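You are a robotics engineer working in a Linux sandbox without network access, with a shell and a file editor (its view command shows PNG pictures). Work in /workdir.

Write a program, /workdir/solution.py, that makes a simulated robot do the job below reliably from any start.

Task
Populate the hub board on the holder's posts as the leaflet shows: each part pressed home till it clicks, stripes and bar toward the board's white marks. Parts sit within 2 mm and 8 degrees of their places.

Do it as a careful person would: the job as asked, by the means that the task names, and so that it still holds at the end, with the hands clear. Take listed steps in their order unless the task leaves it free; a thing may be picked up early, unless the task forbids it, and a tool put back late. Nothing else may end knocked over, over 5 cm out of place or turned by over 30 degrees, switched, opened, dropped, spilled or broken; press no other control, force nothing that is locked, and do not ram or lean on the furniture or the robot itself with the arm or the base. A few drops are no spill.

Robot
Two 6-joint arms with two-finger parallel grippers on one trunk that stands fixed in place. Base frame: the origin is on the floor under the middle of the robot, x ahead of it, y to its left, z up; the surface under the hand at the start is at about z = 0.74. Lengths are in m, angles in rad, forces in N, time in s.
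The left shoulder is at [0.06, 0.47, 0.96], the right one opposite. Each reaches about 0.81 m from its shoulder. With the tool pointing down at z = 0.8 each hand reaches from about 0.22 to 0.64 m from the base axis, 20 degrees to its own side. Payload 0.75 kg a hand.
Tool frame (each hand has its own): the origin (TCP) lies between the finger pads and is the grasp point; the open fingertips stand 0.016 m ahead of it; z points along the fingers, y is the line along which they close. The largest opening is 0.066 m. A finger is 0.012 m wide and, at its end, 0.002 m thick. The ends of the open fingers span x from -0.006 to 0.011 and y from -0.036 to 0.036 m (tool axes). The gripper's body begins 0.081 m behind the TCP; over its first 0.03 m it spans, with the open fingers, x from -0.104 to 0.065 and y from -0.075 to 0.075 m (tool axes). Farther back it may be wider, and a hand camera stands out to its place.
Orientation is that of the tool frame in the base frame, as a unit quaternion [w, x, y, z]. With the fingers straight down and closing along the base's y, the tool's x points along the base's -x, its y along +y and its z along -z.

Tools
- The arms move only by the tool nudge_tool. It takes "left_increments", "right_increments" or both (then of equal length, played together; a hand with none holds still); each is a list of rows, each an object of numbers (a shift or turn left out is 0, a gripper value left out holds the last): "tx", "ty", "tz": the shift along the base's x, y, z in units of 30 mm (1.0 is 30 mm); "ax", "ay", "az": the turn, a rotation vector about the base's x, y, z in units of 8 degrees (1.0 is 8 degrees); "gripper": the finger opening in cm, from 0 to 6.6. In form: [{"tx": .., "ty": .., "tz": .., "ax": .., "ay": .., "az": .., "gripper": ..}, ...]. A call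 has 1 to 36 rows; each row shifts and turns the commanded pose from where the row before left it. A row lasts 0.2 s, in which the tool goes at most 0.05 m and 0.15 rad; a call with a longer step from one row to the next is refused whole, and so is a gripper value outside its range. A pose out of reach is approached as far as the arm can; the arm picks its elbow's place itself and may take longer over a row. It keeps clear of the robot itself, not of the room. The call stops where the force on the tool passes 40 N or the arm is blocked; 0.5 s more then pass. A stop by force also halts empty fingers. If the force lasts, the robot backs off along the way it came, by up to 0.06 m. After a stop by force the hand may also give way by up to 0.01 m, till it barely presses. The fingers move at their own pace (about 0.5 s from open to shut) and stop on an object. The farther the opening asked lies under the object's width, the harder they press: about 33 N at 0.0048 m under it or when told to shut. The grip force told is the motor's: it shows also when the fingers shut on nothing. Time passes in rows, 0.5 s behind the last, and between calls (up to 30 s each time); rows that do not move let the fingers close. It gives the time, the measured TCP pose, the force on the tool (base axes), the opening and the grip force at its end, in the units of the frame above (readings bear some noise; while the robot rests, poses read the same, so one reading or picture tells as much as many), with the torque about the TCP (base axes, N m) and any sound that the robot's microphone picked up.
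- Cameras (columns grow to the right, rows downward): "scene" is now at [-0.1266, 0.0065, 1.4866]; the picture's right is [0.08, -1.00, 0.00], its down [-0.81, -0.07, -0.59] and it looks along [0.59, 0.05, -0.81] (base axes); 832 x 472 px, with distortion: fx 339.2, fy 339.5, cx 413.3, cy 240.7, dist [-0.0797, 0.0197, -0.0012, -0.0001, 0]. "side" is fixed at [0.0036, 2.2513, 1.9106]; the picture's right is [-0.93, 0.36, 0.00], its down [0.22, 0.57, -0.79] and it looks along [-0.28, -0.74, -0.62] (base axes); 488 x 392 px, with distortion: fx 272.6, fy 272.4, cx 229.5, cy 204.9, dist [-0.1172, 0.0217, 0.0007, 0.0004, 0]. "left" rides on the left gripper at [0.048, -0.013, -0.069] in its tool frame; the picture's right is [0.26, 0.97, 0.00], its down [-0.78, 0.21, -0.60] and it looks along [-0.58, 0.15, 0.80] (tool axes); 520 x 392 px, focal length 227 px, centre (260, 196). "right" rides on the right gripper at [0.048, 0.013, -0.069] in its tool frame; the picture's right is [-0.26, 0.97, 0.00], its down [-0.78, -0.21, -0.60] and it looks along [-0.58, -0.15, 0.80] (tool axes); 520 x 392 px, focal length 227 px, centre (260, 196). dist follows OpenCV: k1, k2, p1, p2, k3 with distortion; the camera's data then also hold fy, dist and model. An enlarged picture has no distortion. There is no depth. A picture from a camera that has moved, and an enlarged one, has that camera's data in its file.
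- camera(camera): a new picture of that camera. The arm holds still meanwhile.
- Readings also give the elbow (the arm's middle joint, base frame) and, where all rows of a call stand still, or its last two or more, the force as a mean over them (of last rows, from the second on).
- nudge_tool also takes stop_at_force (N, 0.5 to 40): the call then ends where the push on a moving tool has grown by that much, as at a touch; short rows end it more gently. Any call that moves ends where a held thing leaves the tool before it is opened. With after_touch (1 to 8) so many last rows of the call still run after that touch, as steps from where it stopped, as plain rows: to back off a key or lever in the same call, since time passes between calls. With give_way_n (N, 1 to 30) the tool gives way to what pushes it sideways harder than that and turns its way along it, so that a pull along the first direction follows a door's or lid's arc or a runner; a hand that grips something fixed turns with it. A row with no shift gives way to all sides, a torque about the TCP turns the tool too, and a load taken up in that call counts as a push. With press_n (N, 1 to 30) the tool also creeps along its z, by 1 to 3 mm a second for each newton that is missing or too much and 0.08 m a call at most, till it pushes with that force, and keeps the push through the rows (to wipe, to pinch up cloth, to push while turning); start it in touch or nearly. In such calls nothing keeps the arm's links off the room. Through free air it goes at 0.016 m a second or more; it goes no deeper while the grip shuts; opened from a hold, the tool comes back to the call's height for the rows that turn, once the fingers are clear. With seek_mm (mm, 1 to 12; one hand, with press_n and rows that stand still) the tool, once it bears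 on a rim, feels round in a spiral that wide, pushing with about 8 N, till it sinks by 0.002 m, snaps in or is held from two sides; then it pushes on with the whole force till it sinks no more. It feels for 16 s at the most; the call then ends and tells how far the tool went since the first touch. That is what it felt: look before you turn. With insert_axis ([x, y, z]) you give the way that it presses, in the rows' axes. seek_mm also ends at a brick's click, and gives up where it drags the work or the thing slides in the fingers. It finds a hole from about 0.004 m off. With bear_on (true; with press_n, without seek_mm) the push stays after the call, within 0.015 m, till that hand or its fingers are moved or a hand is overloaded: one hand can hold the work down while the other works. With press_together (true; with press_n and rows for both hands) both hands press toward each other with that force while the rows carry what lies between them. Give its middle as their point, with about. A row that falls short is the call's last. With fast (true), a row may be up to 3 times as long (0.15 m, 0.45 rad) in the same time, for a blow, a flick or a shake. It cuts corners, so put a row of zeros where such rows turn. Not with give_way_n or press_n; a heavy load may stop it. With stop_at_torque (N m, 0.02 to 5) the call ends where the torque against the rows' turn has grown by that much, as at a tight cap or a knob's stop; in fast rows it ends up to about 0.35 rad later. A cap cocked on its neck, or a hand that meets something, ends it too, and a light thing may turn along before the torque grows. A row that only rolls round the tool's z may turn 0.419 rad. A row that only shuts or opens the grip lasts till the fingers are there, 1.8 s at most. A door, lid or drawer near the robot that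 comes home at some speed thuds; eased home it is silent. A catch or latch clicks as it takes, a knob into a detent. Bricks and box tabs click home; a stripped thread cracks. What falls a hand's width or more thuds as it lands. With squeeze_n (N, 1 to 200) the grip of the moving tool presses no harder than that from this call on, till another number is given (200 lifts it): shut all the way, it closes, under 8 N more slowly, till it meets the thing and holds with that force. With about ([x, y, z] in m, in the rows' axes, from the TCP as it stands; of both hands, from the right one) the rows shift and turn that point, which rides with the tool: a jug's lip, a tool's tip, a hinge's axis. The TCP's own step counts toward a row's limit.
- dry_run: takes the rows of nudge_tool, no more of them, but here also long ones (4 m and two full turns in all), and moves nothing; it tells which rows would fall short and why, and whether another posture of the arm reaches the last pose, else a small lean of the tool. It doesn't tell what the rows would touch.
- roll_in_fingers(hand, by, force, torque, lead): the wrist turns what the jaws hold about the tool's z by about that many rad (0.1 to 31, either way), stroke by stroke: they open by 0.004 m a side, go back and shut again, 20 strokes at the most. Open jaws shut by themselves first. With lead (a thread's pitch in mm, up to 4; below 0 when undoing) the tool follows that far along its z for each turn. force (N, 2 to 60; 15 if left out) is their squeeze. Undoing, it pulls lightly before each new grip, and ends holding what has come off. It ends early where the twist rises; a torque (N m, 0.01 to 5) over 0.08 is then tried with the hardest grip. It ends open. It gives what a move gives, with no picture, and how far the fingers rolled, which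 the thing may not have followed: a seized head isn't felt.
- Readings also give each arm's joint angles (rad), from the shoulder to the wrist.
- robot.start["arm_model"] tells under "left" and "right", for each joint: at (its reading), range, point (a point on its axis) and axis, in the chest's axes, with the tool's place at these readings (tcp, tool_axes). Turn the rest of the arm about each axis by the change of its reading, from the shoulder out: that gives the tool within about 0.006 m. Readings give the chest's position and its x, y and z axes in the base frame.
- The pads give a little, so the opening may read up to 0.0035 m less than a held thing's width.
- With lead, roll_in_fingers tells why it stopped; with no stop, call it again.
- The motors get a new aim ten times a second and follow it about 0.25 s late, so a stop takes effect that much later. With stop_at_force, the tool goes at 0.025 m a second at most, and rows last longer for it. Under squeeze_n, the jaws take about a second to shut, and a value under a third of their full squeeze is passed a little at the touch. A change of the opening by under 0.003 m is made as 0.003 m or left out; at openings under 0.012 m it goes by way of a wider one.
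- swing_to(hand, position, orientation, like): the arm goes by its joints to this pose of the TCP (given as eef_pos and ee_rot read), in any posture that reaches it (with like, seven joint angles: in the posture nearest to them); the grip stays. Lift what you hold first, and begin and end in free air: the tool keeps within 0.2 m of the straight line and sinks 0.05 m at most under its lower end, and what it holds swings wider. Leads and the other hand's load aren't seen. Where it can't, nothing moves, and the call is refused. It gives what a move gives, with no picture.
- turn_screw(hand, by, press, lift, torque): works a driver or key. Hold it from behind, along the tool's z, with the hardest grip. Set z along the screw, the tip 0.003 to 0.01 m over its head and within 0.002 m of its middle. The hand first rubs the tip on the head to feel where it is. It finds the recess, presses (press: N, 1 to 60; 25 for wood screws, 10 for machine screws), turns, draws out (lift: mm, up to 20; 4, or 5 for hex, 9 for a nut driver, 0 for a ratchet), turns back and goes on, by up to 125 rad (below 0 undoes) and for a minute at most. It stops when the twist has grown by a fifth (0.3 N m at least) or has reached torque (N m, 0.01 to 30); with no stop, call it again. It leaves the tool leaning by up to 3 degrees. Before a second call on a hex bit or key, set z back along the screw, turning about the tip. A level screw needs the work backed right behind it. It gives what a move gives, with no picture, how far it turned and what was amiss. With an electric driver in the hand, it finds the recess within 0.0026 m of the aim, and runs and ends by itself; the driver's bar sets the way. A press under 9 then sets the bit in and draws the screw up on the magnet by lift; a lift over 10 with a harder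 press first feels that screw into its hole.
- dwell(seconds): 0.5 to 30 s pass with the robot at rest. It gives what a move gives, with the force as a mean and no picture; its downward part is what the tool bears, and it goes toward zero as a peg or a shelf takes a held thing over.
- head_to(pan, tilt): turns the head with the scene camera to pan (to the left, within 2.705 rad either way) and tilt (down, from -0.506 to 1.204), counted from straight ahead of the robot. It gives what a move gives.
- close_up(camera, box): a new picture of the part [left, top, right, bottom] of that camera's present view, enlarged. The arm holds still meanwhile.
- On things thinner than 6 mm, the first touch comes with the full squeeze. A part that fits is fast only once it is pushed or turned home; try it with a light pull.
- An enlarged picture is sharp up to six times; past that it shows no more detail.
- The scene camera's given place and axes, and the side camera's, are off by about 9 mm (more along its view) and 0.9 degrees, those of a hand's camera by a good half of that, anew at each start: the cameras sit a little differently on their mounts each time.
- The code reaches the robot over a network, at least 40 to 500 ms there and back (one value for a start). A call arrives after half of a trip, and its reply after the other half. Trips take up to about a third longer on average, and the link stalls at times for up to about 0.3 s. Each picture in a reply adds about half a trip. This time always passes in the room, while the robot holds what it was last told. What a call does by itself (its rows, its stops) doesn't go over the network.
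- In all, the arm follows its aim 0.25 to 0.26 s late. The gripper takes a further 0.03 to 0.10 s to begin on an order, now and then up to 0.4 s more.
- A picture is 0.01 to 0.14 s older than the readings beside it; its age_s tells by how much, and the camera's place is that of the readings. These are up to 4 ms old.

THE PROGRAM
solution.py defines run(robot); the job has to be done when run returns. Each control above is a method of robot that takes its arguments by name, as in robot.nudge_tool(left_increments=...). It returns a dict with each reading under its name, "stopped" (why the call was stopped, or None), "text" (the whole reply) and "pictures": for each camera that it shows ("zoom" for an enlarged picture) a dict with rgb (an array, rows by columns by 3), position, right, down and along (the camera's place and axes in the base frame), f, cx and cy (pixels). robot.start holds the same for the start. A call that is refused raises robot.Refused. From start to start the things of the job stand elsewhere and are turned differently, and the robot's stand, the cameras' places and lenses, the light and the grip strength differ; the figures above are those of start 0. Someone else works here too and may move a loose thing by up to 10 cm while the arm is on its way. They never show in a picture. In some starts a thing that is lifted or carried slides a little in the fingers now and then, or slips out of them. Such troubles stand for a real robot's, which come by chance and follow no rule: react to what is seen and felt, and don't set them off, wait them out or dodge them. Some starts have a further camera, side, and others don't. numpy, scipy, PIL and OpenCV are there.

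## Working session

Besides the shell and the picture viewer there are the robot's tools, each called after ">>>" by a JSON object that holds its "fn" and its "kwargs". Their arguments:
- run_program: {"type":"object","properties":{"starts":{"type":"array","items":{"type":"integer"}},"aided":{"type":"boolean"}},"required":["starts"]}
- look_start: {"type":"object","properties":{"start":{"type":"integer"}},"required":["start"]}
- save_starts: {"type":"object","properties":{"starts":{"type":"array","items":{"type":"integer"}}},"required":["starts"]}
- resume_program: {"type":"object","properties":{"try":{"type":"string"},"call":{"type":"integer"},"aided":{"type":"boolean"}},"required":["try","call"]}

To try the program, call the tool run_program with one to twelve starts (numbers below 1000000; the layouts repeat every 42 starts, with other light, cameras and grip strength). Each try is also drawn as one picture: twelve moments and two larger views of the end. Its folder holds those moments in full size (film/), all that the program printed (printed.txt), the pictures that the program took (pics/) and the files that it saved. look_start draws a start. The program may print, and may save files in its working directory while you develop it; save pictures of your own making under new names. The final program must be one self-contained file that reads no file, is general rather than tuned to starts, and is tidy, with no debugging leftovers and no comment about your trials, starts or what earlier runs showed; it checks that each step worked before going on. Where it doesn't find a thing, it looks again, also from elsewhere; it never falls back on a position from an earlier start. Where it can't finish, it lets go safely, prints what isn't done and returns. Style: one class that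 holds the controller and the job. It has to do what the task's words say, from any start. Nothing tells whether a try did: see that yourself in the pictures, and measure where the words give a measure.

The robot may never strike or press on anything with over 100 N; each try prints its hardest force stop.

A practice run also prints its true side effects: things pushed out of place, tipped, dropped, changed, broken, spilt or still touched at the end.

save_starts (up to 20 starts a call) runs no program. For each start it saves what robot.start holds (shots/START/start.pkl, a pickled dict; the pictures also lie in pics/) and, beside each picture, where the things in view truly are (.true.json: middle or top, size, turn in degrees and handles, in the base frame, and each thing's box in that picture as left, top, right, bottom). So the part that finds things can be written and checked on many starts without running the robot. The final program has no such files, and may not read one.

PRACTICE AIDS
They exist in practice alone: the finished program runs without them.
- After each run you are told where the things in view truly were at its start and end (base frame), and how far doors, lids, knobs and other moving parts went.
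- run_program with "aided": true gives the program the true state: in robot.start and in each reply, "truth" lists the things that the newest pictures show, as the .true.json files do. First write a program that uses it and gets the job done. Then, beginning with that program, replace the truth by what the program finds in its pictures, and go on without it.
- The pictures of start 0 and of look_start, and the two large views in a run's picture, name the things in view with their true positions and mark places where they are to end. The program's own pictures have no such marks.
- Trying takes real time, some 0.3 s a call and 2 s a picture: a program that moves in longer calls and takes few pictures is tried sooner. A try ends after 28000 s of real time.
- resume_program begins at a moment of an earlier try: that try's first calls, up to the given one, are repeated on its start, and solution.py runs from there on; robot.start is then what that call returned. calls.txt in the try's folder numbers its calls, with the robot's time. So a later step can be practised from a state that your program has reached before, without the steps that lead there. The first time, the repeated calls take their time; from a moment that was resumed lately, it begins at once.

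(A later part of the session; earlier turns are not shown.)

```bash
cd /workdir; cat src/e_job.py
```

```text
# ---------------------------------------------------------------- the job

PARK = {hand: backward(hand, frame(-EZ, -EX, [280, 370 * SIDE[hand], 960])) for hand in HANDS}
WAIT = {hand: backward(hand, frame(-EZ, -EX, [400, 300 * SIDE[hand], 850])) for hand in HANDS}
ROW_KEYS, ROW_UNITS = ('tx', 'ty', 'tz', 'ax', 'ay', 'az'), np.repeat([30, np.radians(8)], 3)
LEAST_STEP = np.array([2, 5, 3, 3, 3, 3]) * 1e-3
PLATE_TOPS = {'left foam': FOAM_TOP, 'right foam': FOAM_TOP, 'board on risers': BOARD_ON_RISERS}
PLATE_SIZES = {'mat': MAT_SIZE, 'left foam': FOAM_SIZE, 'right foam': FOAM_SIZE, 'holder': HOLDER_SIZE, 'board': BOARD_SIZE}
KIT_PLACES = {name: shift([*FOAM_PLACE.get(name, BOARD_START), top - MAT_TOP]) for name, top in PLATE_TOPS.items()}
SURVEY_SIZE, SURVEY_ROWS, LEAFLET_FOOT = (860, 480), (-200, 215), 190
HANDOVER_COST, RELAY_COST = 3., 10.
STANDOFF, TAP_DEPTH = 60., 4.5
GENTLE, FIRM = 5., 200.
TIME_ALLOWED = 12000.


def doubt(turns, shifts, axes=np.eye(4)):
    """A covariance from the spreads of the turns about, and the shifts along, some axes."""
    R = np.kron(np.eye(2), axes[:3, :3])
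    return R * np.r_[turns * np.ones(3), shifts * np.ones(3)] ** 2 @ R.T


class HubAssembler:
    """Controls both arms and does the job. A step that goes wrong raises RuntimeError and is tried anew."""

    def __init__(self, robot):
        self.robot, self.random = robot, np.random.default_rng(1)
        self.arms = {hand: Record(calibration=np.zeros(18), fingers=np.eye(4), skews=[], part=None, squeeze=FIRM)
                     for hand in HANDS}
        self.plates, self.loose, self.clutter, self.blanks, self.losses, self.filled = {}, [], [], [], [], ()
        self.margin, self.snaps, self.setbacks, self.combings = 30, 0, 0, 0
        self.head_camera, self.last_survey, self.deadline = None, None, robot.start['t'] + TIME_ALLOWED
        self.read(robot.start)
        for hand in HANDS:
            self.forget_command(hand)
        self.map_room()

    # ------------------------------------------------------------ readings and kinematics

    def read(self, reply):
        self.reply = reply
        self.snaps += 'snap' in str(reply.get('heard'))
        for hand, arm in self.arms.items():
            rotation = Rotation.from_quat(np.roll(reply[f'{hand}_ee_rot'], -1)).as_matrix()
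            T = pose(rotation, 1000 * np.array(reply[f'{hand}_eef_pos']))
            arm.q = sharpen(hand, np.delete(reply[f'{hand}_joint angles'], 2), 3e-4, T, 6e-4)
            arm.gap, arm.force = 1000 * reply[f'{hand}_finger_gap'], np.array(reply[f'{hand}_force'])
            arm.pinching = reply[f'{hand}_grip_force'] > 1

    def tool(self, hand, q=None):
        """The true pose of the tool."""
        arm = self.arms[hand]
        offsets, stand, _ = corrections(hand, arm.calibration)
        return stand @ forward(hand, (arm.q if q is None else q) + offsets) @ arm.fingers

    def solve(self, hand, T):
        """The joint readings at which the tool truly has this pose."""
        arm = self.arms[hand]
        offsets, stand, _ = corrections(hand, arm.calibration)
        return backward(hand, inverse(stand) @ T @ inverse(arm.fingers)) - offsets

    def mount(self, hand):
        arm = self.arms[hand]
        return inverse(arm.fingers) @ corrections(hand, arm.calibration)[2]

    def apart(self, hand, q, other_q=None, first=0):
        """The distance from the other arm at these joint angles."""
        other_q = self.arms[OTHER[hand]].q if other_q is None else other_q
        return gap_between(*(arm_balls(h, joints + self.arms[h].calibration[:6], first)
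                             for h, joints in ((hand, q), (OTHER[hand], other_q))))

    # ------------------------------------------------------------ motion

    def forget_command(self, hand):
        arm = self.arms[hand]
        arm.aim, arm.command, arm.bias = arm.q, commanded(hand, arm.q)[:3, 3], ORIGIN

    def send(self, hand, aims=(), gap=None, rest=0):
        """Command an arm through these joint angles, then let some rows pass."""
        arm = self.arms[hand]
        aims = np.vstack([arm.aim, *aims])
        T = shift(arm.bias) @ commanded(hand, aims)
        T[0, :3, 3] = arm.command
        rows = []
        for step in np.c_[np.diff(T[:, :3, 3], axis=0), twist(T[1:] @ inverse(T[:-1]))]:
            count = 1 + int(max(norm(step[:3]) / 49, norm(step[3:]) / .147))
            rows += [dict(zip(ROW_KEYS, (step / count / ROW_UNITS).tolist())) for _ in range(count)]
        rows += [{} for _ in range(rest)]
        if gap is not None:
            rows[0]['gripper'] = float(np.clip(gap, 0, 66)) / 10
        for first in range(0, len(rows), 36):
            self.read(self.robot.nudge_tool(**{f'{hand}_increments': rows[first:first + 36]}, squeeze_n=arm.squeeze))
            if self.reply['stopped'] or 'out of reach' in self.reply['text']:
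                self.forget_command(hand)
                raise RuntimeError(f"the {hand} arm fell short: {self.reply['stopped'] or 'out of reach'}")
        arm.aim, arm.command = aims[-1], T[-1, :3, 3]

    def follow(self, hand, legs, pace=36., gap=None, learning=1.):
        """Move along paths of joint angles, aiming beyond each joint by what its friction holds it back.

        A move that ends in free air teaches the arm's bias.
        """
        arm = self.arms[hand]
        q, slack, aims = arm.q, np.clip(arm.aim - arm.q, -SLACK, SLACK), []
        for step in np.vstack([eased(hand, np.array(leg), pace) for leg in legs]):
            q, slack = step, np.clip(slack + 12 * (step - q), -SLACK, SLACK)
            aims.append(q + slack)
        self.send(hand, aims, gap)
        if learning:
            miss = forward(hand, q)[:3, 3] - forward(hand, arm.q)[:3, 3]
            gain = learning * np.interp(norm(miss), (1.2, 3.5, 8, 20), (.4, .8, .8, .3))
            arm.aim, arm.bias = arm.q + slack, arm.bias + gain * miss

    def straight(self, hand, start, end):
        """Joint angles along the straight way of the fingertips between two poses."""
        t = np.linspace(0, 1, 9)[:, None]
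        a, b = apply(start, TIP), apply(end, TIP)
        return self.solve(hand, shift(t * (b - a)) @ about(turn(t * twist(end @ inverse(start))), a) @ start)

    def withdraw(self, hand, way):
        """Leave a tight place along a straight way, slowly at first."""
        T = self.tool(hand)
        poses = [T, shift(5 * unit(way)) @ T, shift(way) @ T]
        self.follow(hand, [self.straight(hand, a, b) for a, b in zip(poses, poses[1:])], 9.)

    def come_in(self, hand, T, way, learning=1.):
        """Back off and come in to a pose along a way, so that friction acts on each joint as it did before."""
        q, back = self.solve(hand, shift([ORIGIN, -way]) @ T)
        back = q - np.where(q < back, -1, 1) * np.maximum(np.abs(q - back), LEAST_STEP)
        self.follow(hand, [[self.arms[hand].q, back], [back, q]], 6., learning=learning)

    def settle(self, hand, T, way, tolerance, tries=5):
        """Come in to a pose until the fingertips are there within the tolerance; true if they get there.

        A bump teaches nothing about the arm's bias, and the second one ends the attempt.
        """
        arm, bumps = self.arms[hand], 0
        for attempt in range(tries):
            bias = arm.bias
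            self.come_in(hand, T, way, 1. if attempt < 2 else .55)
            miss = apply(T, TIP) - apply(self.tool(hand), TIP)
            if norm(miss * [1, 1, 1.4]) < tolerance * (1 + .12 * attempt):
                return True
            if miss @ unit(way) > 2.5 and arm.force @ unit(way) < -10:
                arm.bias, bumps = bias, bumps + 1
                if bumps == 2:
                    break
        return False

    def grip(self, hand, gap):
        """Move the fingers, with the arm's pull against its own friction taken off."""
        arm = self.arms[hand]
        rest = 3 if arm.squeeze == FIRM else 6
        try:
            self.send(hand, [arm.q], gap, rest)
        except RuntimeError:        # a part that passes from one hand to the other stops the call
            self.send(hand, [arm.q], gap, rest)

    def lowest(self, hand, q):
        return apply(self.tool(hand, q), OUTLINE)[..., 2].min(-1) - self.margin

    def route(self, hand, start, goal):
        """Legs that lead up, across and down to the goal, clear of the room and of the other arm; or None."""
        up, down = (self.straight(hand, T, shift(max(SAFE_HEIGHT - self.lowest(hand, q), 0) * EZ) @ T)
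                    for q, T in ((start, self.tool(hand, start)), (goal, self.tool(hand, goal))))
        up[0], down[0] = start, goal
        t = np.linspace(0, 1, 41)
        for hump in (0, 60, 140):
            swing = np.linspace(up[-1], down[-1], len(t))
            for _ in range(5):
                lack = np.maximum(SAFE_HEIGHT + hump * np.sin(np.pi * t) - self.lowest(hand, swing),
                                  np.minimum(130 * np.sin(np.pi * t), 30) - over_platform(hand, swing))
                swing[1:-1, 1] -= np.maximum(lack[1:-1], 0) / 550
            legs = [up, swing, down[::-1]]
            if (self.apart(hand, np.vstack(legs)).min() >= min(8 + self.margin, self.apart(hand, start) - 2)
                    and headroom(self.reliefs[12], self.tool(hand, swing[3:-3]), BODY_SKIN).min() > 0):
                return [leg for leg in legs if np.abs(leg[-1] - leg[0]).max() > 1e-3] or [swing]
        return None

    def in_free_air(self, hand, tools):
        """Joint angles for these poses of the tool, and their strain, which is infinite close to the table."""
        q = self.solve(hand, tools)
        cost = strain(hand, q)
        live = cost < np.inf
        cost[live] += np.where(headroom(self.reliefs[12], tools[live], np.vstack([BODY_SKIN, OUTLINE])) > 8, 0, np.inf)
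        return q, cost

    def way_out(self, hand):
        """A short straight leg that takes a hand well away from the other arm."""
        T = self.tool(hand)
        ends = shift(70 * direction(*grid(np.arange(12) * np.pi / 6, (0., .5, 1., 1.4)))) @ T
        legs = np.array([self.straight(hand, T, end) for end in ends])
        room = self.apart(hand, legs)
        return legs[np.argmin(np.minimum(self.in_free_air(hand, ends)[1], 99) - room[:, -1] / 10 - room.min(1))]

    def berth(self, hand):
        """Where a hand stands aside: an empty one out of the head's sight, a loaded one low over the table."""
        return (PARK if self.arms[hand].part is None else WAIT)[hand]

    def way_to(self, hand, goal):
        """A route to the goal, if need be away from the other arm first, or by way of the berth; or None."""
        start, berth, out = self.arms[hand].q, self.berth(hand), self.way_out(hand)
        for legs, stops in (([], [start, goal]), ([out], [out[-1], goal]), ([], [start, berth, goal]),
                            ([out], [out[-1], berth, goal])):
            routes = [self.route(hand, a, b) for a, b in zip(stops, stops[1:])]
            if all(routes):
                return sum(routes, legs)
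        return None

    def travel(self, hand, goal, gap=None):
        """Go to these joint angles; the other arm, if empty, is parked when it is in the way."""
        legs = self.route(hand, self.arms[hand].q, goal)
        if legs is None:
            if self.arms[OTHER[hand]].part is None:
                self.park(OTHER[hand])
            legs = self.way_to(hand, goal)
        if legs is None:
            raise RuntimeError(f'no way for the {hand} arm')
        self.follow(hand, legs, gap=gap)

    def park(self, hand):
        berth = self.berth(hand)
        if np.abs(self.arms[hand].q - berth).max() > .1:
            out = self.way_out(hand)
            self.follow(hand, self.way_to(hand, berth) or [out, [out[-1], berth]])

    def park_both(self):
        for hand in sorted(HANDS, key=lambda hand: -SIDE[hand] * self.tool(hand)[1, 3]):
            self.park(hand)

    # ------------------------------------------------------------ the room

    def standing(self, without=None):
        """The kinds and poses of the parts that lie about or sit on the board."""
        return ([(part.kind, part.pose) for part in self.loose if part is not without]
                + [(seat[0], self.plates['board'] @ seat_pose(seat)) for seat in self.filled])

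    def map_room(self, without=None):
        """Draw the ground, and reliefs with margins of some mm, from all that is known to be on the table."""
        ground = np.full(RELIEF_SIZE, TABLE, np.float32)
        for name, size in PLATE_SIZES.items():
            if name in self.plates:
                raise_relief(ground, footprint(self.plates[name], size), self.plates[name][2, 3])
        relief, things = ground.copy(), [(points, TABLE + 70) for points in self.clutter]
        if 'mat' in self.plates:
            mat = self.plates['mat']
            foot = max([LEAFLET_FOOT] + [apply(inverse(mat) @ part.pose, hull_points(part.kind))[:, 1].max() + 14
                                         for part in self.loose])
            things += [(footprint(mat @ shift([0, foot + 100 + step, 0]), (520, 200)), 790 + 2.5 * step)
                       for step in range(0, 130, 20)]
            things += [(footprint(mat @ shift([*place, 0]), RISER_SIZE), BOARD_ON_RISERS - 1) for place in RISER_PLACES]
        if 'board' in self.plates:
            board = self.plates['board']
            things += [(footprint(self.plates['holder'] @ shift(post), (5, 5)), BOARD_ON_POSTS + 4) for post in POSTS]
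            things += [(footprint(board @ shift([x, y, 0]), (2 * a, 2 * b)), board[2, 3] + top)
                       for x, y, _, top, a, b in board_model().solids if without != 'headers']
        for kind, T in self.standing(without):
            points = apply(T, hull_points(kind))
            things.append((points, points[:, 2].max() + 1.5))
        for points, height in things:
            raise_relief(relief, points, height)
        self.ground, self.reliefs = ground, {margin: widened(relief, margin) for margin in (0, 1, 2, 3, 12)}

    def rate(self, hand, holds, T, clearance=TIP_CLEARANCE):
        """The holds that a hand can have of a thing at the poses T, with their costs and the fingers' travel."""
        tools = T @ inverse(holds.hold)
        holds = with_cost(holds, strain(hand, self.solve(hand, tools)) + 1.5 * (1 + tools[:, 2, 2]), tool=tools)
        cost, travel = np.full(len(holds.cost), np.inf), np.zeros(len(holds.cost))
        for width in np.unique(holds.width):
            live = np.flatnonzero(holds.width == width)
            for opening, margin, price in FINGER_ROOM:
                room = headroom(self.reliefs[margin], holds.tool[live], finger_skin(width - 1, opening + 1)) - clearance
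                live, room = live[room > 0], room[room > 0]
                cost[live], travel[live] = price + np.maximum(1 - room / 1.3, 0), opening
        holds = with_cost(holds, cost, travel=travel)
        room = headroom(self.reliefs[12], holds.tool, BODY_SKIN)
        return with_cost(holds, np.where(room > 2, 2.5 * np.maximum(1 - room / 20, 0) ** 2, np.inf))

    def cheapest(self, cost, count=1, variety=0.):
        """Indices of the lowest costs; chance has a say for variety, and more so after setbacks."""
        order = np.argsort(cost + self.random.random(len(cost)) * (variety + .7 * min(self.setbacks, 5)))[:count]
        return order[cost[order] < np.inf]

    # ------------------------------------------------------------ pictures

    def picture(self, camera, point=None, span=None):
        """A picture, enlarged so that it spans some mm round a point if one is given.

        A hand camera's place, less its steady skew against the readings, sharpens the arm's joint angles.
        """
        if self.reply['t'] > self.deadline:
            raise TimeoutError('the time is up')
        if point is None:
            data = self.robot.camera(camera=camera)['pictures'][camera]
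        else:
            lens = self.head if camera == 'scene' else self.lens(camera)
            extent = span * lens.K[0, 0] / max(apply(inverse(lens.camera), point)[2], 1) / lens.size[1]
            half = lens.size / 2 * np.clip(extent, 1 / 6, 1)
            centre = np.clip(project(lens, point), half, lens.size - half)
            data = self.robot.close_up(camera=camera, box=np.r_[centre - half, centre + half].tolist())['pictures']['zoom']
        picture = Record(
            rgb=data['rgb'], size=np.array(data['rgb'].shape[1::-1]), screens=[],
            K=np.array([[data['f'], 0, data['cx'] - .5], [0, data['f'], data['cy'] - .5], [0, 0, 1]]),
            camera=frame(data['along'], data['right'], 1000 * np.array(data['position'])))
        if camera in HANDS:
            arm, seen = self.arms[camera], picture.camera @ inverse(CAMERA[camera])
            arm.skews.append(seen[:3, 3] - forward(camera, arm.q)[:3, 3])
            arm.q = picture.q = sharpen(camera, arm.q, 2e-3, shift(-np.median(arm.skews, 0)) @ seen, 1e-4)
            picture.camera, picture.screens = self.lens(camera).camera, self.screens(HANDS)
        return picture

    def lens(self, hand):
        return Record(camera=self.tool(hand) @ self.mount(hand), size=PICTURE,
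                      K=np.array([[FOCAL, 0, PICTURE[0] / 2], [0, FOCAL, PICTURE[1] / 2], [0, 0, 1]]))

    def screens(self, hands):
        return [solid for hand in hands for solid in placed(self.tool(hand), finger_solids(self.arms[hand].gap))]

    def vantages(self, hand, point, distances, elevations):
        """Joint angles and camera places, the present ones if they do, from which a hand sees a point."""
        azimuth, elevation, distance, roll = grid(np.arange(24) * np.pi / 12, elevations, distances, np.arange(8) * np.pi / 4)
        way = direction(azimuth, elevation)
        eyes = point + distance[:, None] * way
        tools = frame(-way, direction(azimuth + np.pi / 2), eyes) @ spin(EZ, roll) @ spin(EX, -.4) @ inverse(self.mount(hand))
        q = self.solve(hand, tools)
        keep = np.flatnonzero(strain(hand, q) < 2)
        keep = keep[(headroom(self.reliefs[12], tools[keep], OUTLINE) > 8) & (self.lowest(hand, q[keep]) > SAFE_HEIGHT - 25)]
        q, eyes, lens = q[keep], eyes[keep], self.lens(hand)
        way = lens.camera[:3, 3] - point
        if ((np.abs(project(lens, point) - (260, 90)) < (150, 45)).all() and way @ lens.camera[:3, 2] < 0
                and .7 * min(distances) < norm(way) < 1.15 * max(distances) and unit(way)[2] > np.sin(min(elevations))):
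            q, eyes = np.vstack([q, self.arms[hand].q]), np.vstack([eyes, point + way])
        return q, eyes

    def effort(self, hand, q):
        travel = np.abs((q - self.arms[hand].q) * [2, 2, 2, 1, 1, 1]).max(1)
        return .5 * travel + .4 * (travel > 0) + strain(hand, q)

    def blocked(self, eyes, points):
        """Whether things on the table hide each of the points from each eye."""
        rays = unit(eyes[:, None] - points)[:, :, None] * np.arange(12, 70, 2.)[:, None] + points[:, None]
        return (rays[..., 2] < height_at(self.reliefs[0], rays) - 1.5).any(-1)

    def look(self, point, span, earlier=(), distances=(140, 200), elevations=(.75, 1., 1.3), marks=None):
        """A picture of a point by the handiest empty hand, from another side than the earlier pictures.

        The marks are places that should not be hidden. What the other hand holds is not looked at edge on.
        """
        choices, marks = [], point + 2 * np.eye(3) if marks is None else marks
        for hand in HANDS:
            if self.arms[hand].part is None:
                q, eyes = self.vantages(hand, point, distances, elevations)
                hidden, crowded = self.blocked(eyes, marks), self.apart(hand, q) < 15
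                cost = self.effort(hand, q) + norm(eyes - point) / 150 + 2 * crowded
                if self.arms[OTHER[hand]].part is not None:
                    screens = self.screens([OTHER[hand]]) + placed(self.tool(OTHER[hand]), BODY_SOLIDS)
                    hidden |= np.transpose([behind_screens(screens, mark, eyes, -.5) for mark in marks])
                    cost += 2.5 * np.maximum(1 - np.abs(unit(eyes - point) @ self.tool(OTHER[hand])[:3, 1]) / .3, 0)
                    cost[crowded] = np.inf
                for picture in earlier:
                    cost += 12 * np.maximum(unit(eyes - point) @ unit(picture.camera[:3, 3] - point) - .68, 0)
                cost += 6 * hidden.mean(1)
                choices += [(cost[i], hand, q[i]) for i in self.cheapest(cost, 12)]
        for _, hand, q in sorted(choices, key=lambda choice: choice[0]):
            arm, other = self.arms[hand], self.arms[OTHER[hand]]
            if np.any(q != arm.q) or arm.gap < 60:
                if other.part is not None and self.way_to(hand, q) is None:
                    continue
                self.travel(hand, q, 66)
            ray = np.linspace(self.lens(hand).camera[:3, 3], point, 12), np.linspace(0, 12, 12)
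            if other.part is None and gap_between(arm_balls(OTHER[hand], other.q), ray) < 0:
                self.park(OTHER[hand])
            return self.picture(hand, point, span)
        raise RuntimeError('a place cannot be looked at')

    def overview(self):
        """An enlarged picture of the table from the head, with both hands out of the way.

        The mat's corners tell at first where the head's camera is, and from then on whether the kit has been shifted.
        """
        self.park_both()
        picture, mat = self.picture('scene', self.focus, 490), self.plates['mat']
        picture.camera = picture.camera if self.head_camera is None else self.head_camera
        seen, expected = find_corners(picture, 'mat', MAT_SIZE, mat), footprint(mat, MAT_SIZE)
        if self.head_camera is None:
            if seen is None:
                raise RuntimeError('the mat is not in sight')
            self.head_camera = picture.camera = camera_by_corners(picture, seen, expected)
        elif seen is not None and norm(seen - expected).max() > 3.5:
            self.plates = {name: plate_pose(seen) @ inverse(mat) @ T for name, T in self.plates.items()}
        return picture

    # ------------------------------------------------------------ calibration

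    def calibrate(self):
        """Find the kit, and the errors of both arms and their cameras."""
        self.plates, self.margin, sights = {}, 30, []
        self.park_both()
        self.read(self.robot.head_to(pan=0., tilt=.85))
        self.head, table = self.picture('scene'), shift([450, 0, MAT_TOP]) @ spin(EZ, -np.pi / 2)
        corners = find_corners(self.picture('scene', table[:3, 3], 560), 'mat', MAT_SIZE, table)
        if corners is None:
            raise RuntimeError('the mat is not in sight')
        self.focus, self.plates['mat'] = corners.mean(0), plate_pose(corners)
        self.plates.update({name: self.plates['mat'] @ place for name, place in KIT_PLACES.items()})
        self.map_room()
        for hand in HANDS:
            self.sight_plates(hand, sights)
            self.park(hand)
            self.fit_fingers(hand)
        seen = {sight.name for sight in sights}
        mat = np.mean([self.plates[name] @ inverse(KIT_PLACES[name]) for name in seen & FOAM_PLACE.keys() or seen], 0)
        self.plates['mat'] = frame(EZ, mat[:3, 0], np.r_[mat[:2, 3], MAT_TOP])
        self.plates.update({name: self.plates['mat'] @ KIT_PLACES[name] for name in KIT_PLACES.keys() - seen})
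        self.plates['holder'] = self.plates['mat'] @ shift([*HOLDER_PLACE, HOLDER_TOP - MAT_TOP])
        self.plates['board'], self.margin = self.plates['board on risers'], 0
        self.map_room()
        return True

    def sight_information(self, hand, q, point):
        """What a sight of a plate at this point tells about the calibration, for each of these postures."""
        steps = np.vstack([np.zeros(18), np.diag(CALIBRATION_SPREAD) / 100])
        seen = inverse(camera_pose(hand, q[:, None], self.arms[hand].calibration + steps)) @ shift(point)
        J = 100 * np.concatenate([(seen[:, 1:, :3, 3] - seen[:, :1, :3, 3]) / .3,
                                  twist(inverse(seen[:, :1]) @ seen[:, 1:]) / .003], -1)
        return J @ J.transpose(0, 2, 1)

    def sight_plates(self, hand, sights, count=12):
        """Look at the plates' holes from the postures that tell most about the arm's errors."""
        known, misses = np.eye(18), dict.fromkeys(PLATE_TOPS, 0)
        while sum(sight.hand == hand for sight in sights) < count:
            if sum(misses.values()) > count:
                raise RuntimeError(f'the {hand} camera does not make out the holes')
            choices = []
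            for name in PLATE_TOPS:
                point = self.plates[name][:3, 3]
                q = self.vantages(hand, point, (170, 230), (.7, 1., 1.35))[0][:-1:3]
                if len(q):
                    information = self.sight_information(hand, q, point)
                    gain = np.linalg.slogdet(known + information)[1] - .8 * self.effort(hand, q) - 3 * misses[name]
                    choices.append((gain.max(), name, q[gain.argmax()], information[gain.argmax()]))
            _, name, q, information = max(choices, key=lambda choice: choice[0])
            self.travel(hand, q, 66)
            picture = self.picture(hand, self.plates[name][:3, 3], 150)
            found = find_holes(picture, HOLES[name], self.plates[name])
            if found:
                sights.append(Record(hand=hand, name=name, q=picture.q, seen=inverse(found.camera) @ shift(found.centre),
                                     centre=found.centre))
                known = known + information
                self.fit_calibration(sights)
            else:
                known, misses[name] = known + information / 50, misses[name] + 1

    def fit_calibration(self, sights):
        """Fit both arms' errors and the plates' places to all sights."""
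        names = list(PLATE_TOPS)
        rough = self.plates['mat'] @ np.array(list(KIT_PLACES.values()))
        spread = np.r_[CALIBRATION_SPREAD, CALIBRATION_SPREAD, np.tile([25, 25, .2, .05], len(names))]

        def plates(x):
            x = x[36:].reshape(-1, 4)
            return rough @ shift(x[:, :3]) @ spin(EZ, x[:, 3])

        def misfit(scaled):
            x, errors = scaled * spread, [scaled / 3]
            for i, hand in enumerate(HANDS):
                own = [sight for sight in sights if sight.hand == hand]
                if own:
                    seen = camera_pose(hand, np.array([s.q for s in own]), x[18 * i:18 * i + 18]) @ [s.seen for s in own]
                    D = inverse(plates(x)[[names.index(s.name) for s in own]] @ shift([s.centre for s in own])) @ seen
                    errors += [D[:, :3, 3].ravel() / .9, twist(D).ravel() / .009]
            return np.concatenate(errors)

        start = least_squares(misfit, np.zeros(len(spread)), max_nfev=3).x
        x = least_squares(misfit, start, loss='soft_l1', max_nfev=8).x * spread
        self.plates.update(zip(names, plates(x)))
        for i, hand in enumerate(HANDS):
            self.arms[hand].calibration = x[18 * i:18 * i + 18]

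    def fit_fingers(self, hand):
        """Find where exactly a hand's camera sees its own fingertips."""
        arm = self.arms[hand]
        for gap in (24, 12):
            self.grip(hand, gap)
            picture = self.picture(hand, apply(self.tool(hand), TIP), 34)
            picture.screens, T = self.screens([hand]), self.tool(hand)
            view, model = view_of(picture, apply(T, TIP), 22, .02), finger_model(arm.gap)
            fit = refine(model, T[None], [view], doubt=doubt(.003, [.6, .6, .03], view.camera))[0]
            if fit.share > .3:
                arm.fingers = arm.fingers @ inverse(T) @ fit.pose
```

```bash
cd /workdir; cat src/f_find.py
```

```text
    # ------------------------------------------------------------ finding the parts

    def missing(self):
        """The kinds of the parts that are neither on the board, nor in a hand, nor known to lie about."""
        known = self.loose + [arm.part for arm in self.arms.values() if arm.part is not None]
        return Counter(seat[0] for seat in SEATS if seat not in self.filled) - Counter(part.kind for part in known)

    def spots(self, picture, plane, odd, faintest):
        """Places on the table, each with its strength, where a picture's map on a plane has its peaks."""
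        row, column = np.nonzero((odd == cv2.dilate(odd, np.ones((15, 15)))) & (odd > faintest))
        points = apply(plane, np.c_[column - odd.shape[1] / 2, row - odd.shape[0] / 2, 0 * row])
        pixels, eye = project(picture, points), picture.camera[:3, 3]
        for _ in range(2):
            points = on_plane(picture, pixels, height_at(self.ground, points)[:, None] + 4)
        depth, board = apply(inverse(self.plates['mat']), points)[:, 1], self.plates['board']
        on_board = np.abs(apply(inverse(board), on_plane(picture, pixels, board[2, 3])))
        posts = np.vstack([apply(self.plates['holder'], POSTS + z * EZ) for z in (0, 12)]), np.full(8, 11)
        rays = np.linspace(points, eye + .2 * (points - eye), 80, axis=1), np.zeros(80)
        hiding = [posts] + [arm_balls(hand, self.arms[hand].q) for hand in HANDS if not picture.screens]
        keep = ((depth > SURVEY_ROWS[0]) & (depth < SURVEY_ROWS[1]) & ~behind_screens(picture.screens, eye, points, -6)
                & ((on_board[:, :2] > np.array(BOARD_SIZE) / 2 + 3).any(1) | bool(picture.screens))
                & np.all([gap_between(rays, balls) > 0 for balls in hiding]
                         + [~within(outline[:, :2], points[:, :2], 8) for outline in self.clutter], 0))
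        ledge = np.ptp(height_at(self.ground, points[:, None] + 7 * direction(np.arange(8) * np.pi / 4)), axis=1) > 1
        strength = odd[row, column] - .08 * ledge - .08 * (depth > LEAFLET_FOOT)
        return [Record(point=points[i], strength=strength[i]) for i in np.flatnonzero(keep & (strength > faintest))]

    def rested(self, kind, T):
        """The pose of a loose part, set level and on the ground where it nearly is."""
        tilt = levelling(kind, T)
        if norm(tilt) < .06:
            T = about(turn(tilt), middle_of(kind, T)) @ T
        points = apply(T, hull_points(kind))
        clearance = (points[:, 2] - height_at(self.ground, points)).min()
        return shift(-clearance * EZ * (-1.8 < clearance < 3)) @ T

    def fresh_views(self, pictures, point, known):
        """Views of a point, without the edges of known parts."""
        views = [view_of(picture, point, 26, .6) for picture in pictures]
        for view, (kind, T) in product(views, known):
            if norm(middle_of(kind, T) - point) < 45:
                view.strength *= ~within(in_view(view, apply(T, hull_points(kind))), view.points, .7)
        return views

    def busiest(self, views, point):
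        """The spot near a point where the views show the most edges."""
        offsets = np.stack(grid(*[np.arange(-16, 17, 2)] * 2, [0]), -1)
        points = np.c_[(point + offsets)[:, :2], height_at(self.ground, point + offsets) + 4]
        busy = np.min([busyness(view, points) for view in views], 0) * (1 - (norm(offsets) / 32) ** 2)
        return Record(point=points[busy.argmax()], strength=busy.max() / 200)

    def examine(self, point, kinds):
        """The part of one of these kinds that lies at a point, or None; and a spot beside it that may be another."""
        pictures = [self.look(point, 58)]
        pictures.append(self.look(point, 58, pictures))
        views = self.fresh_views(pictures, point, self.standing())
        part, spot = identify(views, point, kinds, False), self.busiest(views, point)
        if part.share < .56 and (part.share > .38 or spot.strength > .12):
            point = middle_of(part.kind, part.pose) if part.share > .47 else spot.point
            pictures.append(self.look(point, 54, pictures))
            closer = identify(self.fresh_views(pictures, point, self.standing()), point, kinds, True)
            part = max(part, closer, key=lambda fit: fit.score)
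        if part.share < .5:
            return None, None
        part.pose, part.just_laid = self.rested(part.kind, part.pose), False
        return part, self.busiest(self.fresh_views(pictures, point, self.standing() + [(part.kind, part.pose)]), point)

    def examine_spots(self, spots, wanted):
        """Examine spots, the likeliest first, for as long as parts of the wanted kinds are missing."""
        last = self.plates['mat'][:3, 3]
        while self.missing().keys() & wanted:
            known = np.reshape([middle_of(*part) for part in self.standing()], (-1, 3))
            spots = [spot for spot in spots if (norm(known - spot.point) > 12).all()]
            if not spots:
                return
            blanks = np.reshape(self.blanks, (-1, 3))
            spots.sort(key=lambda spot: min(spot.strength, .25) - norm(spot.point - last) / 8000
                       - .15 * (norm(blanks - spot.point) < 8).sum())
            last = spots.pop().point
            part, beside = self.examine(last, list(PARTS))
            if part and self.missing()[part.kind] and (norm(known - middle_of(part.kind, part.pose)) > 7).all():
                self.loose.append(part)
                self.map_room()
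                spots += [beside] if beside.strength > .14 else []
            else:
                self.blanks.append(last)

    def survey(self, wanted=(), faintest=.12):
        """Look from the head: first at what has changed since the last time, then for missing parts of the wanted kinds."""
        picture, plane = self.overview(), self.plates['mat'] @ shift(4 * EZ)
        change = changed_spots(self.last_survey or picture, picture, plane, SURVEY_SIZE)
        self.last_survey, self.clutter = picture, find_clutter(picture, self.plates['mat'], (1100, 440))
        loose, self.loose = self.loose, []
        for part in loose:
            point = middle_of(part.kind, part.pose)
            u, v, _ = apply(inverse(plane), on_plane(picture, project(picture, [point]), plane[2, 3])[0])
            if part.just_laid or map_coordinates(change, [[v + SURVEY_SIZE[1] / 2], [u + SURVEY_SIZE[0] / 2]], order=1) < .09:
                self.loose.append(part)
            else:
                self.losses.append((part.kind, point))
            part.just_laid = False
        self.map_room()
        if self.missing():
            odd = odd_spots(picture, plane, SURVEY_SIZE)
            self.examine_spots(self.spots(picture, plane, np.minimum(odd, 2 * change - .08), .06), set(PARTS))
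            self.examine_spots(self.spots(picture, plane, odd, faintest), wanted)
        while self.losses:
            kind, point = self.losses.pop()
            self.comb([point], {kind})
        return True

    def comb(self, points, wanted):
        """Look with the hands round some points of the table for missing parts of the wanted kinds."""
        for point in points:
            if self.missing().keys() & wanted:
                place = pose(self.plates['mat'][:3, :3], np.r_[point[:2], height_at(self.ground, point) + 4])
                picture = self.look(place[:3, 3], 170, distances=(210, 250), elevations=(1., 1.3))
                self.examine_spots(self.spots(picture, place, odd_spots(picture, place, (170, 170)), .12), wanted)

    def search_for(self, kind):
        """The loose parts of a kind; where none is known, the whole table is searched, ever more closely."""
        def known():
            return [part for part in self.loose if part.kind == kind]
        self.survey()
        if not known():
            self.survey({kind}, .07)
        if not known():
            self.combings += 1
            if self.combings > 3:
                raise TimeoutError(f'a {kind} is nowhere to be found')
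            v, u = grid((35, 165, -135, -50), np.arange(-330, 331, 110))
            self.comb(apply(self.plates['mat'], np.c_[u, v, 0 * u]), {kind})
        return known()

    # ------------------------------------------------------------ the board

    def find_plate(self, name, colour, size):
        """Look from the head for a plate that is not where it was."""
        corners = find_corners(self.overview(), colour, size, self.plates[name])
        if corners is not None:
            self.plates[name] = plate_pose(corners)
            self.map_room()

    def sight_holder(self):
        pictures = []
        for _ in range(4):
            holder = self.plates['holder']
            pictures.append(self.look(holder[:3, 3], 210, pictures[-1:], (220, 260), (1., 1.3)))
            fit = track(holder_model(), holder, [view_of(pictures[-1], holder[:3, 3], 115, .01)], 14,
                        doubt([.001, .001, .05], [8, 8, .1]))
            if fit.share > .5:
                self.plates['holder'] = frame(EZ, fit.pose[:3, 0], np.r_[fit.pose[:2, 3], HOLDER_TOP])
                return self.plates['holder']
            self.find_plate('holder', 'black', HOLDER_SIZE)
        raise RuntimeError('the holder is not in sight')

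    def sight_board(self, board):
        """The pose of the empty board, from its holes; None if it is not near the given pose."""
        pictures, marks = [], apply(board, HOLES['board'][::6] + 2 * EZ)
        for _ in range(2):
            pictures.append(self.look(board[:3, 3], 160, pictures, (180, 230), marks=marks))
            found = find_holes(pictures[-1], HOLES['board'], board)
            if found:
                return pictures[-1].camera @ inverse(found.camera)
        return None

    def board_home(self):
        return self.plates['holder'] @ shift((BOARD_ON_POSTS - HOLDER_TOP) * EZ)

    def mount_board(self):
        """Take the next step toward having the board on the posts; true once it is seen to sit there."""
        if self.carrier():
            self.lower_board(self.carrier())
            return False
        board = self.sight_board(self.plates['board'])
        if board is None:
            self.find_plate('board', 'yellow', BOARD_SIZE)
            return False
        self.plates['board'] = board
        self.map_room()
        self.sight_holder()
        if norm(apply(board, POSTS) - apply(self.board_home(), POSTS)).max() > 2.6:
            self.take_board(board)
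            return False
        self.plates['board'] = frame(EZ, board[:3, 0], np.r_[board[:2, 3], BOARD_ON_POSTS])
        self.map_room()
        return True

    def take_board(self, board):
        """Lift the board by its headers, for the posts or else for a place on the risers that both hands reach."""
        between = self.plates['board on risers'] @ shift([20, -28, 0])
        goals = [(self.board_home(), 0)] + [(between, 3.5)] * bool(norm(between[:3, 3] - board[:3, 3]) > 15)
        self.map_room('headers')
        choices = [(hand, goal, self.rate(hand, self.rate(hand, with_cost(board_holds(), price), goal), board))
                   for hand, (goal, price) in product(HANDS, goals)]
        self.map_room()
        hand, goal, holds = min(choices, key=lambda choice: choice[2].cost.min(initial=np.inf))
        if not len(holds.cost):
            raise RuntimeError('the board is out of reach')
        best, headers = subset(holds, self.cheapest(holds.cost)[0]), apply(board, np.r_[CHIP_SEAT, 0])
        self.travel(hand, self.solve(hand, shift(35 * EZ) @ best.tool), 34)
        fit = track(board_model(), board, [view_of(self.picture(hand, headers, 80), headers, 40, .02)], 5,
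                    doubt([.002, .002, .02], [3, 3, .2]))
        if fit.share < .25:
            raise RuntimeError('the board is not where it was')
        self.close_on(hand, fit.pose @ inverse(best.hold), best.width, best.travel, -14 * EZ)
        self.arms[hand].part = Record(kind='board', hold=inverse(self.tool(hand)) @ fit.pose, goal=goal, known=True)
        self.withdraw(hand, 28 * EZ)

    def lower_board(self, hand):
        """Carry the board over its goal, line it up while the other hand watches, and let it down."""
        part, home = self.arms[hand].part, self.arms[hand].part.goal
        self.follow(hand, [self.straight(hand, self.tool(hand), shift(26 * EZ) @ home @ inverse(part.hold))], 15.)
        self.plates['board'] = hover = shift(12 * EZ) @ home
        self.map_room()
        for _ in range(4):
            self.settle(hand, hover @ inverse(part.hold), -10 * EZ, 1.5)
            expected = self.tool(hand) @ part.hold
            board = self.sight_board(expected)
            if board is not None:
                part.hold = inverse(self.tool(hand)) @ board
                if norm(apply(board, POSTS) - apply(expected, POSTS)).max() < 1.6:
                    break
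        self.settle(hand, shift(7.5 * EZ) @ home @ inverse(part.hold), -8 * EZ, .8, 11)
        self.come_in(hand, shift(-1.5 * EZ) @ home @ inverse(part.hold), -9 * EZ, 0)
        self.plates['board'] = home
        self.let_go(hand, 9)
        self.withdraw(hand, 35 * EZ)
        self.park(hand)

    # ------------------------------------------------------------ gripping

    def carrier(self):
        """The hand that holds something, if any."""
        return next((hand for hand in HANDS if self.arms[hand].part is not None), None)

    def close_on(self, hand, T, width, travel, way, rough=False, squeeze=FIRM):
        """Bring the fingers round a thing of some width, along a way, and shut them on it."""
        arm = self.arms[hand]
        self.follow(hand, [self.straight(hand, self.tool(hand), shift(-1.6 * way) @ T)], 12., width + travel)
        self.settle(hand, shift(-way) @ T, .6 * way, 1.3)
        if not (self.settle(hand, T, way, .9, 5 if rough else 11) or rough):
            self.withdraw(hand, -3 * way)
            raise RuntimeError(f'the {hand} hand does not get to its place')
        arm.squeeze = squeeze
        self.grip(hand, 0)
        if arm.gap < 1.5 or not (rough or -2.2 < arm.gap + 1 - width < (1.3 if squeeze == FIRM else 2.2)):
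            self.let_go(hand, max(width + travel - arm.gap, 4))
            self.withdraw(hand, -3 * way)
            raise RuntimeError(f'the {hand} fingers missed')

    def let_go(self, hand, travel):
        arm = self.arms[hand]
        arm.part = None
        self.grip(hand, arm.gap + 1 + travel)
        arm.squeeze = FIRM

    def abandon(self, hand, travel):
        """Let go of a part that is not home; it counts as lost until it is found again."""
        part = self.arms[hand].part
        self.losses.append((part.kind, middle_of(part.kind, self.tool(hand) @ part.hold)))
        self.let_go(hand, travel)

    def draw_apart(self, hand):
        """Draw an open hand back from the part that the other one holds, or else the part out of its fingers."""
        way = -STANDOFF * self.tool(hand)[:3, 2]
        own, other = (self.in_free_air(h, shift([w]) @ self.tool(h))[1][0] for h, w in ((hand, way), (OTHER[hand], -way)))
        self.withdraw(*((OTHER[hand], -way) if other + 3 < own else (hand, way)))
```

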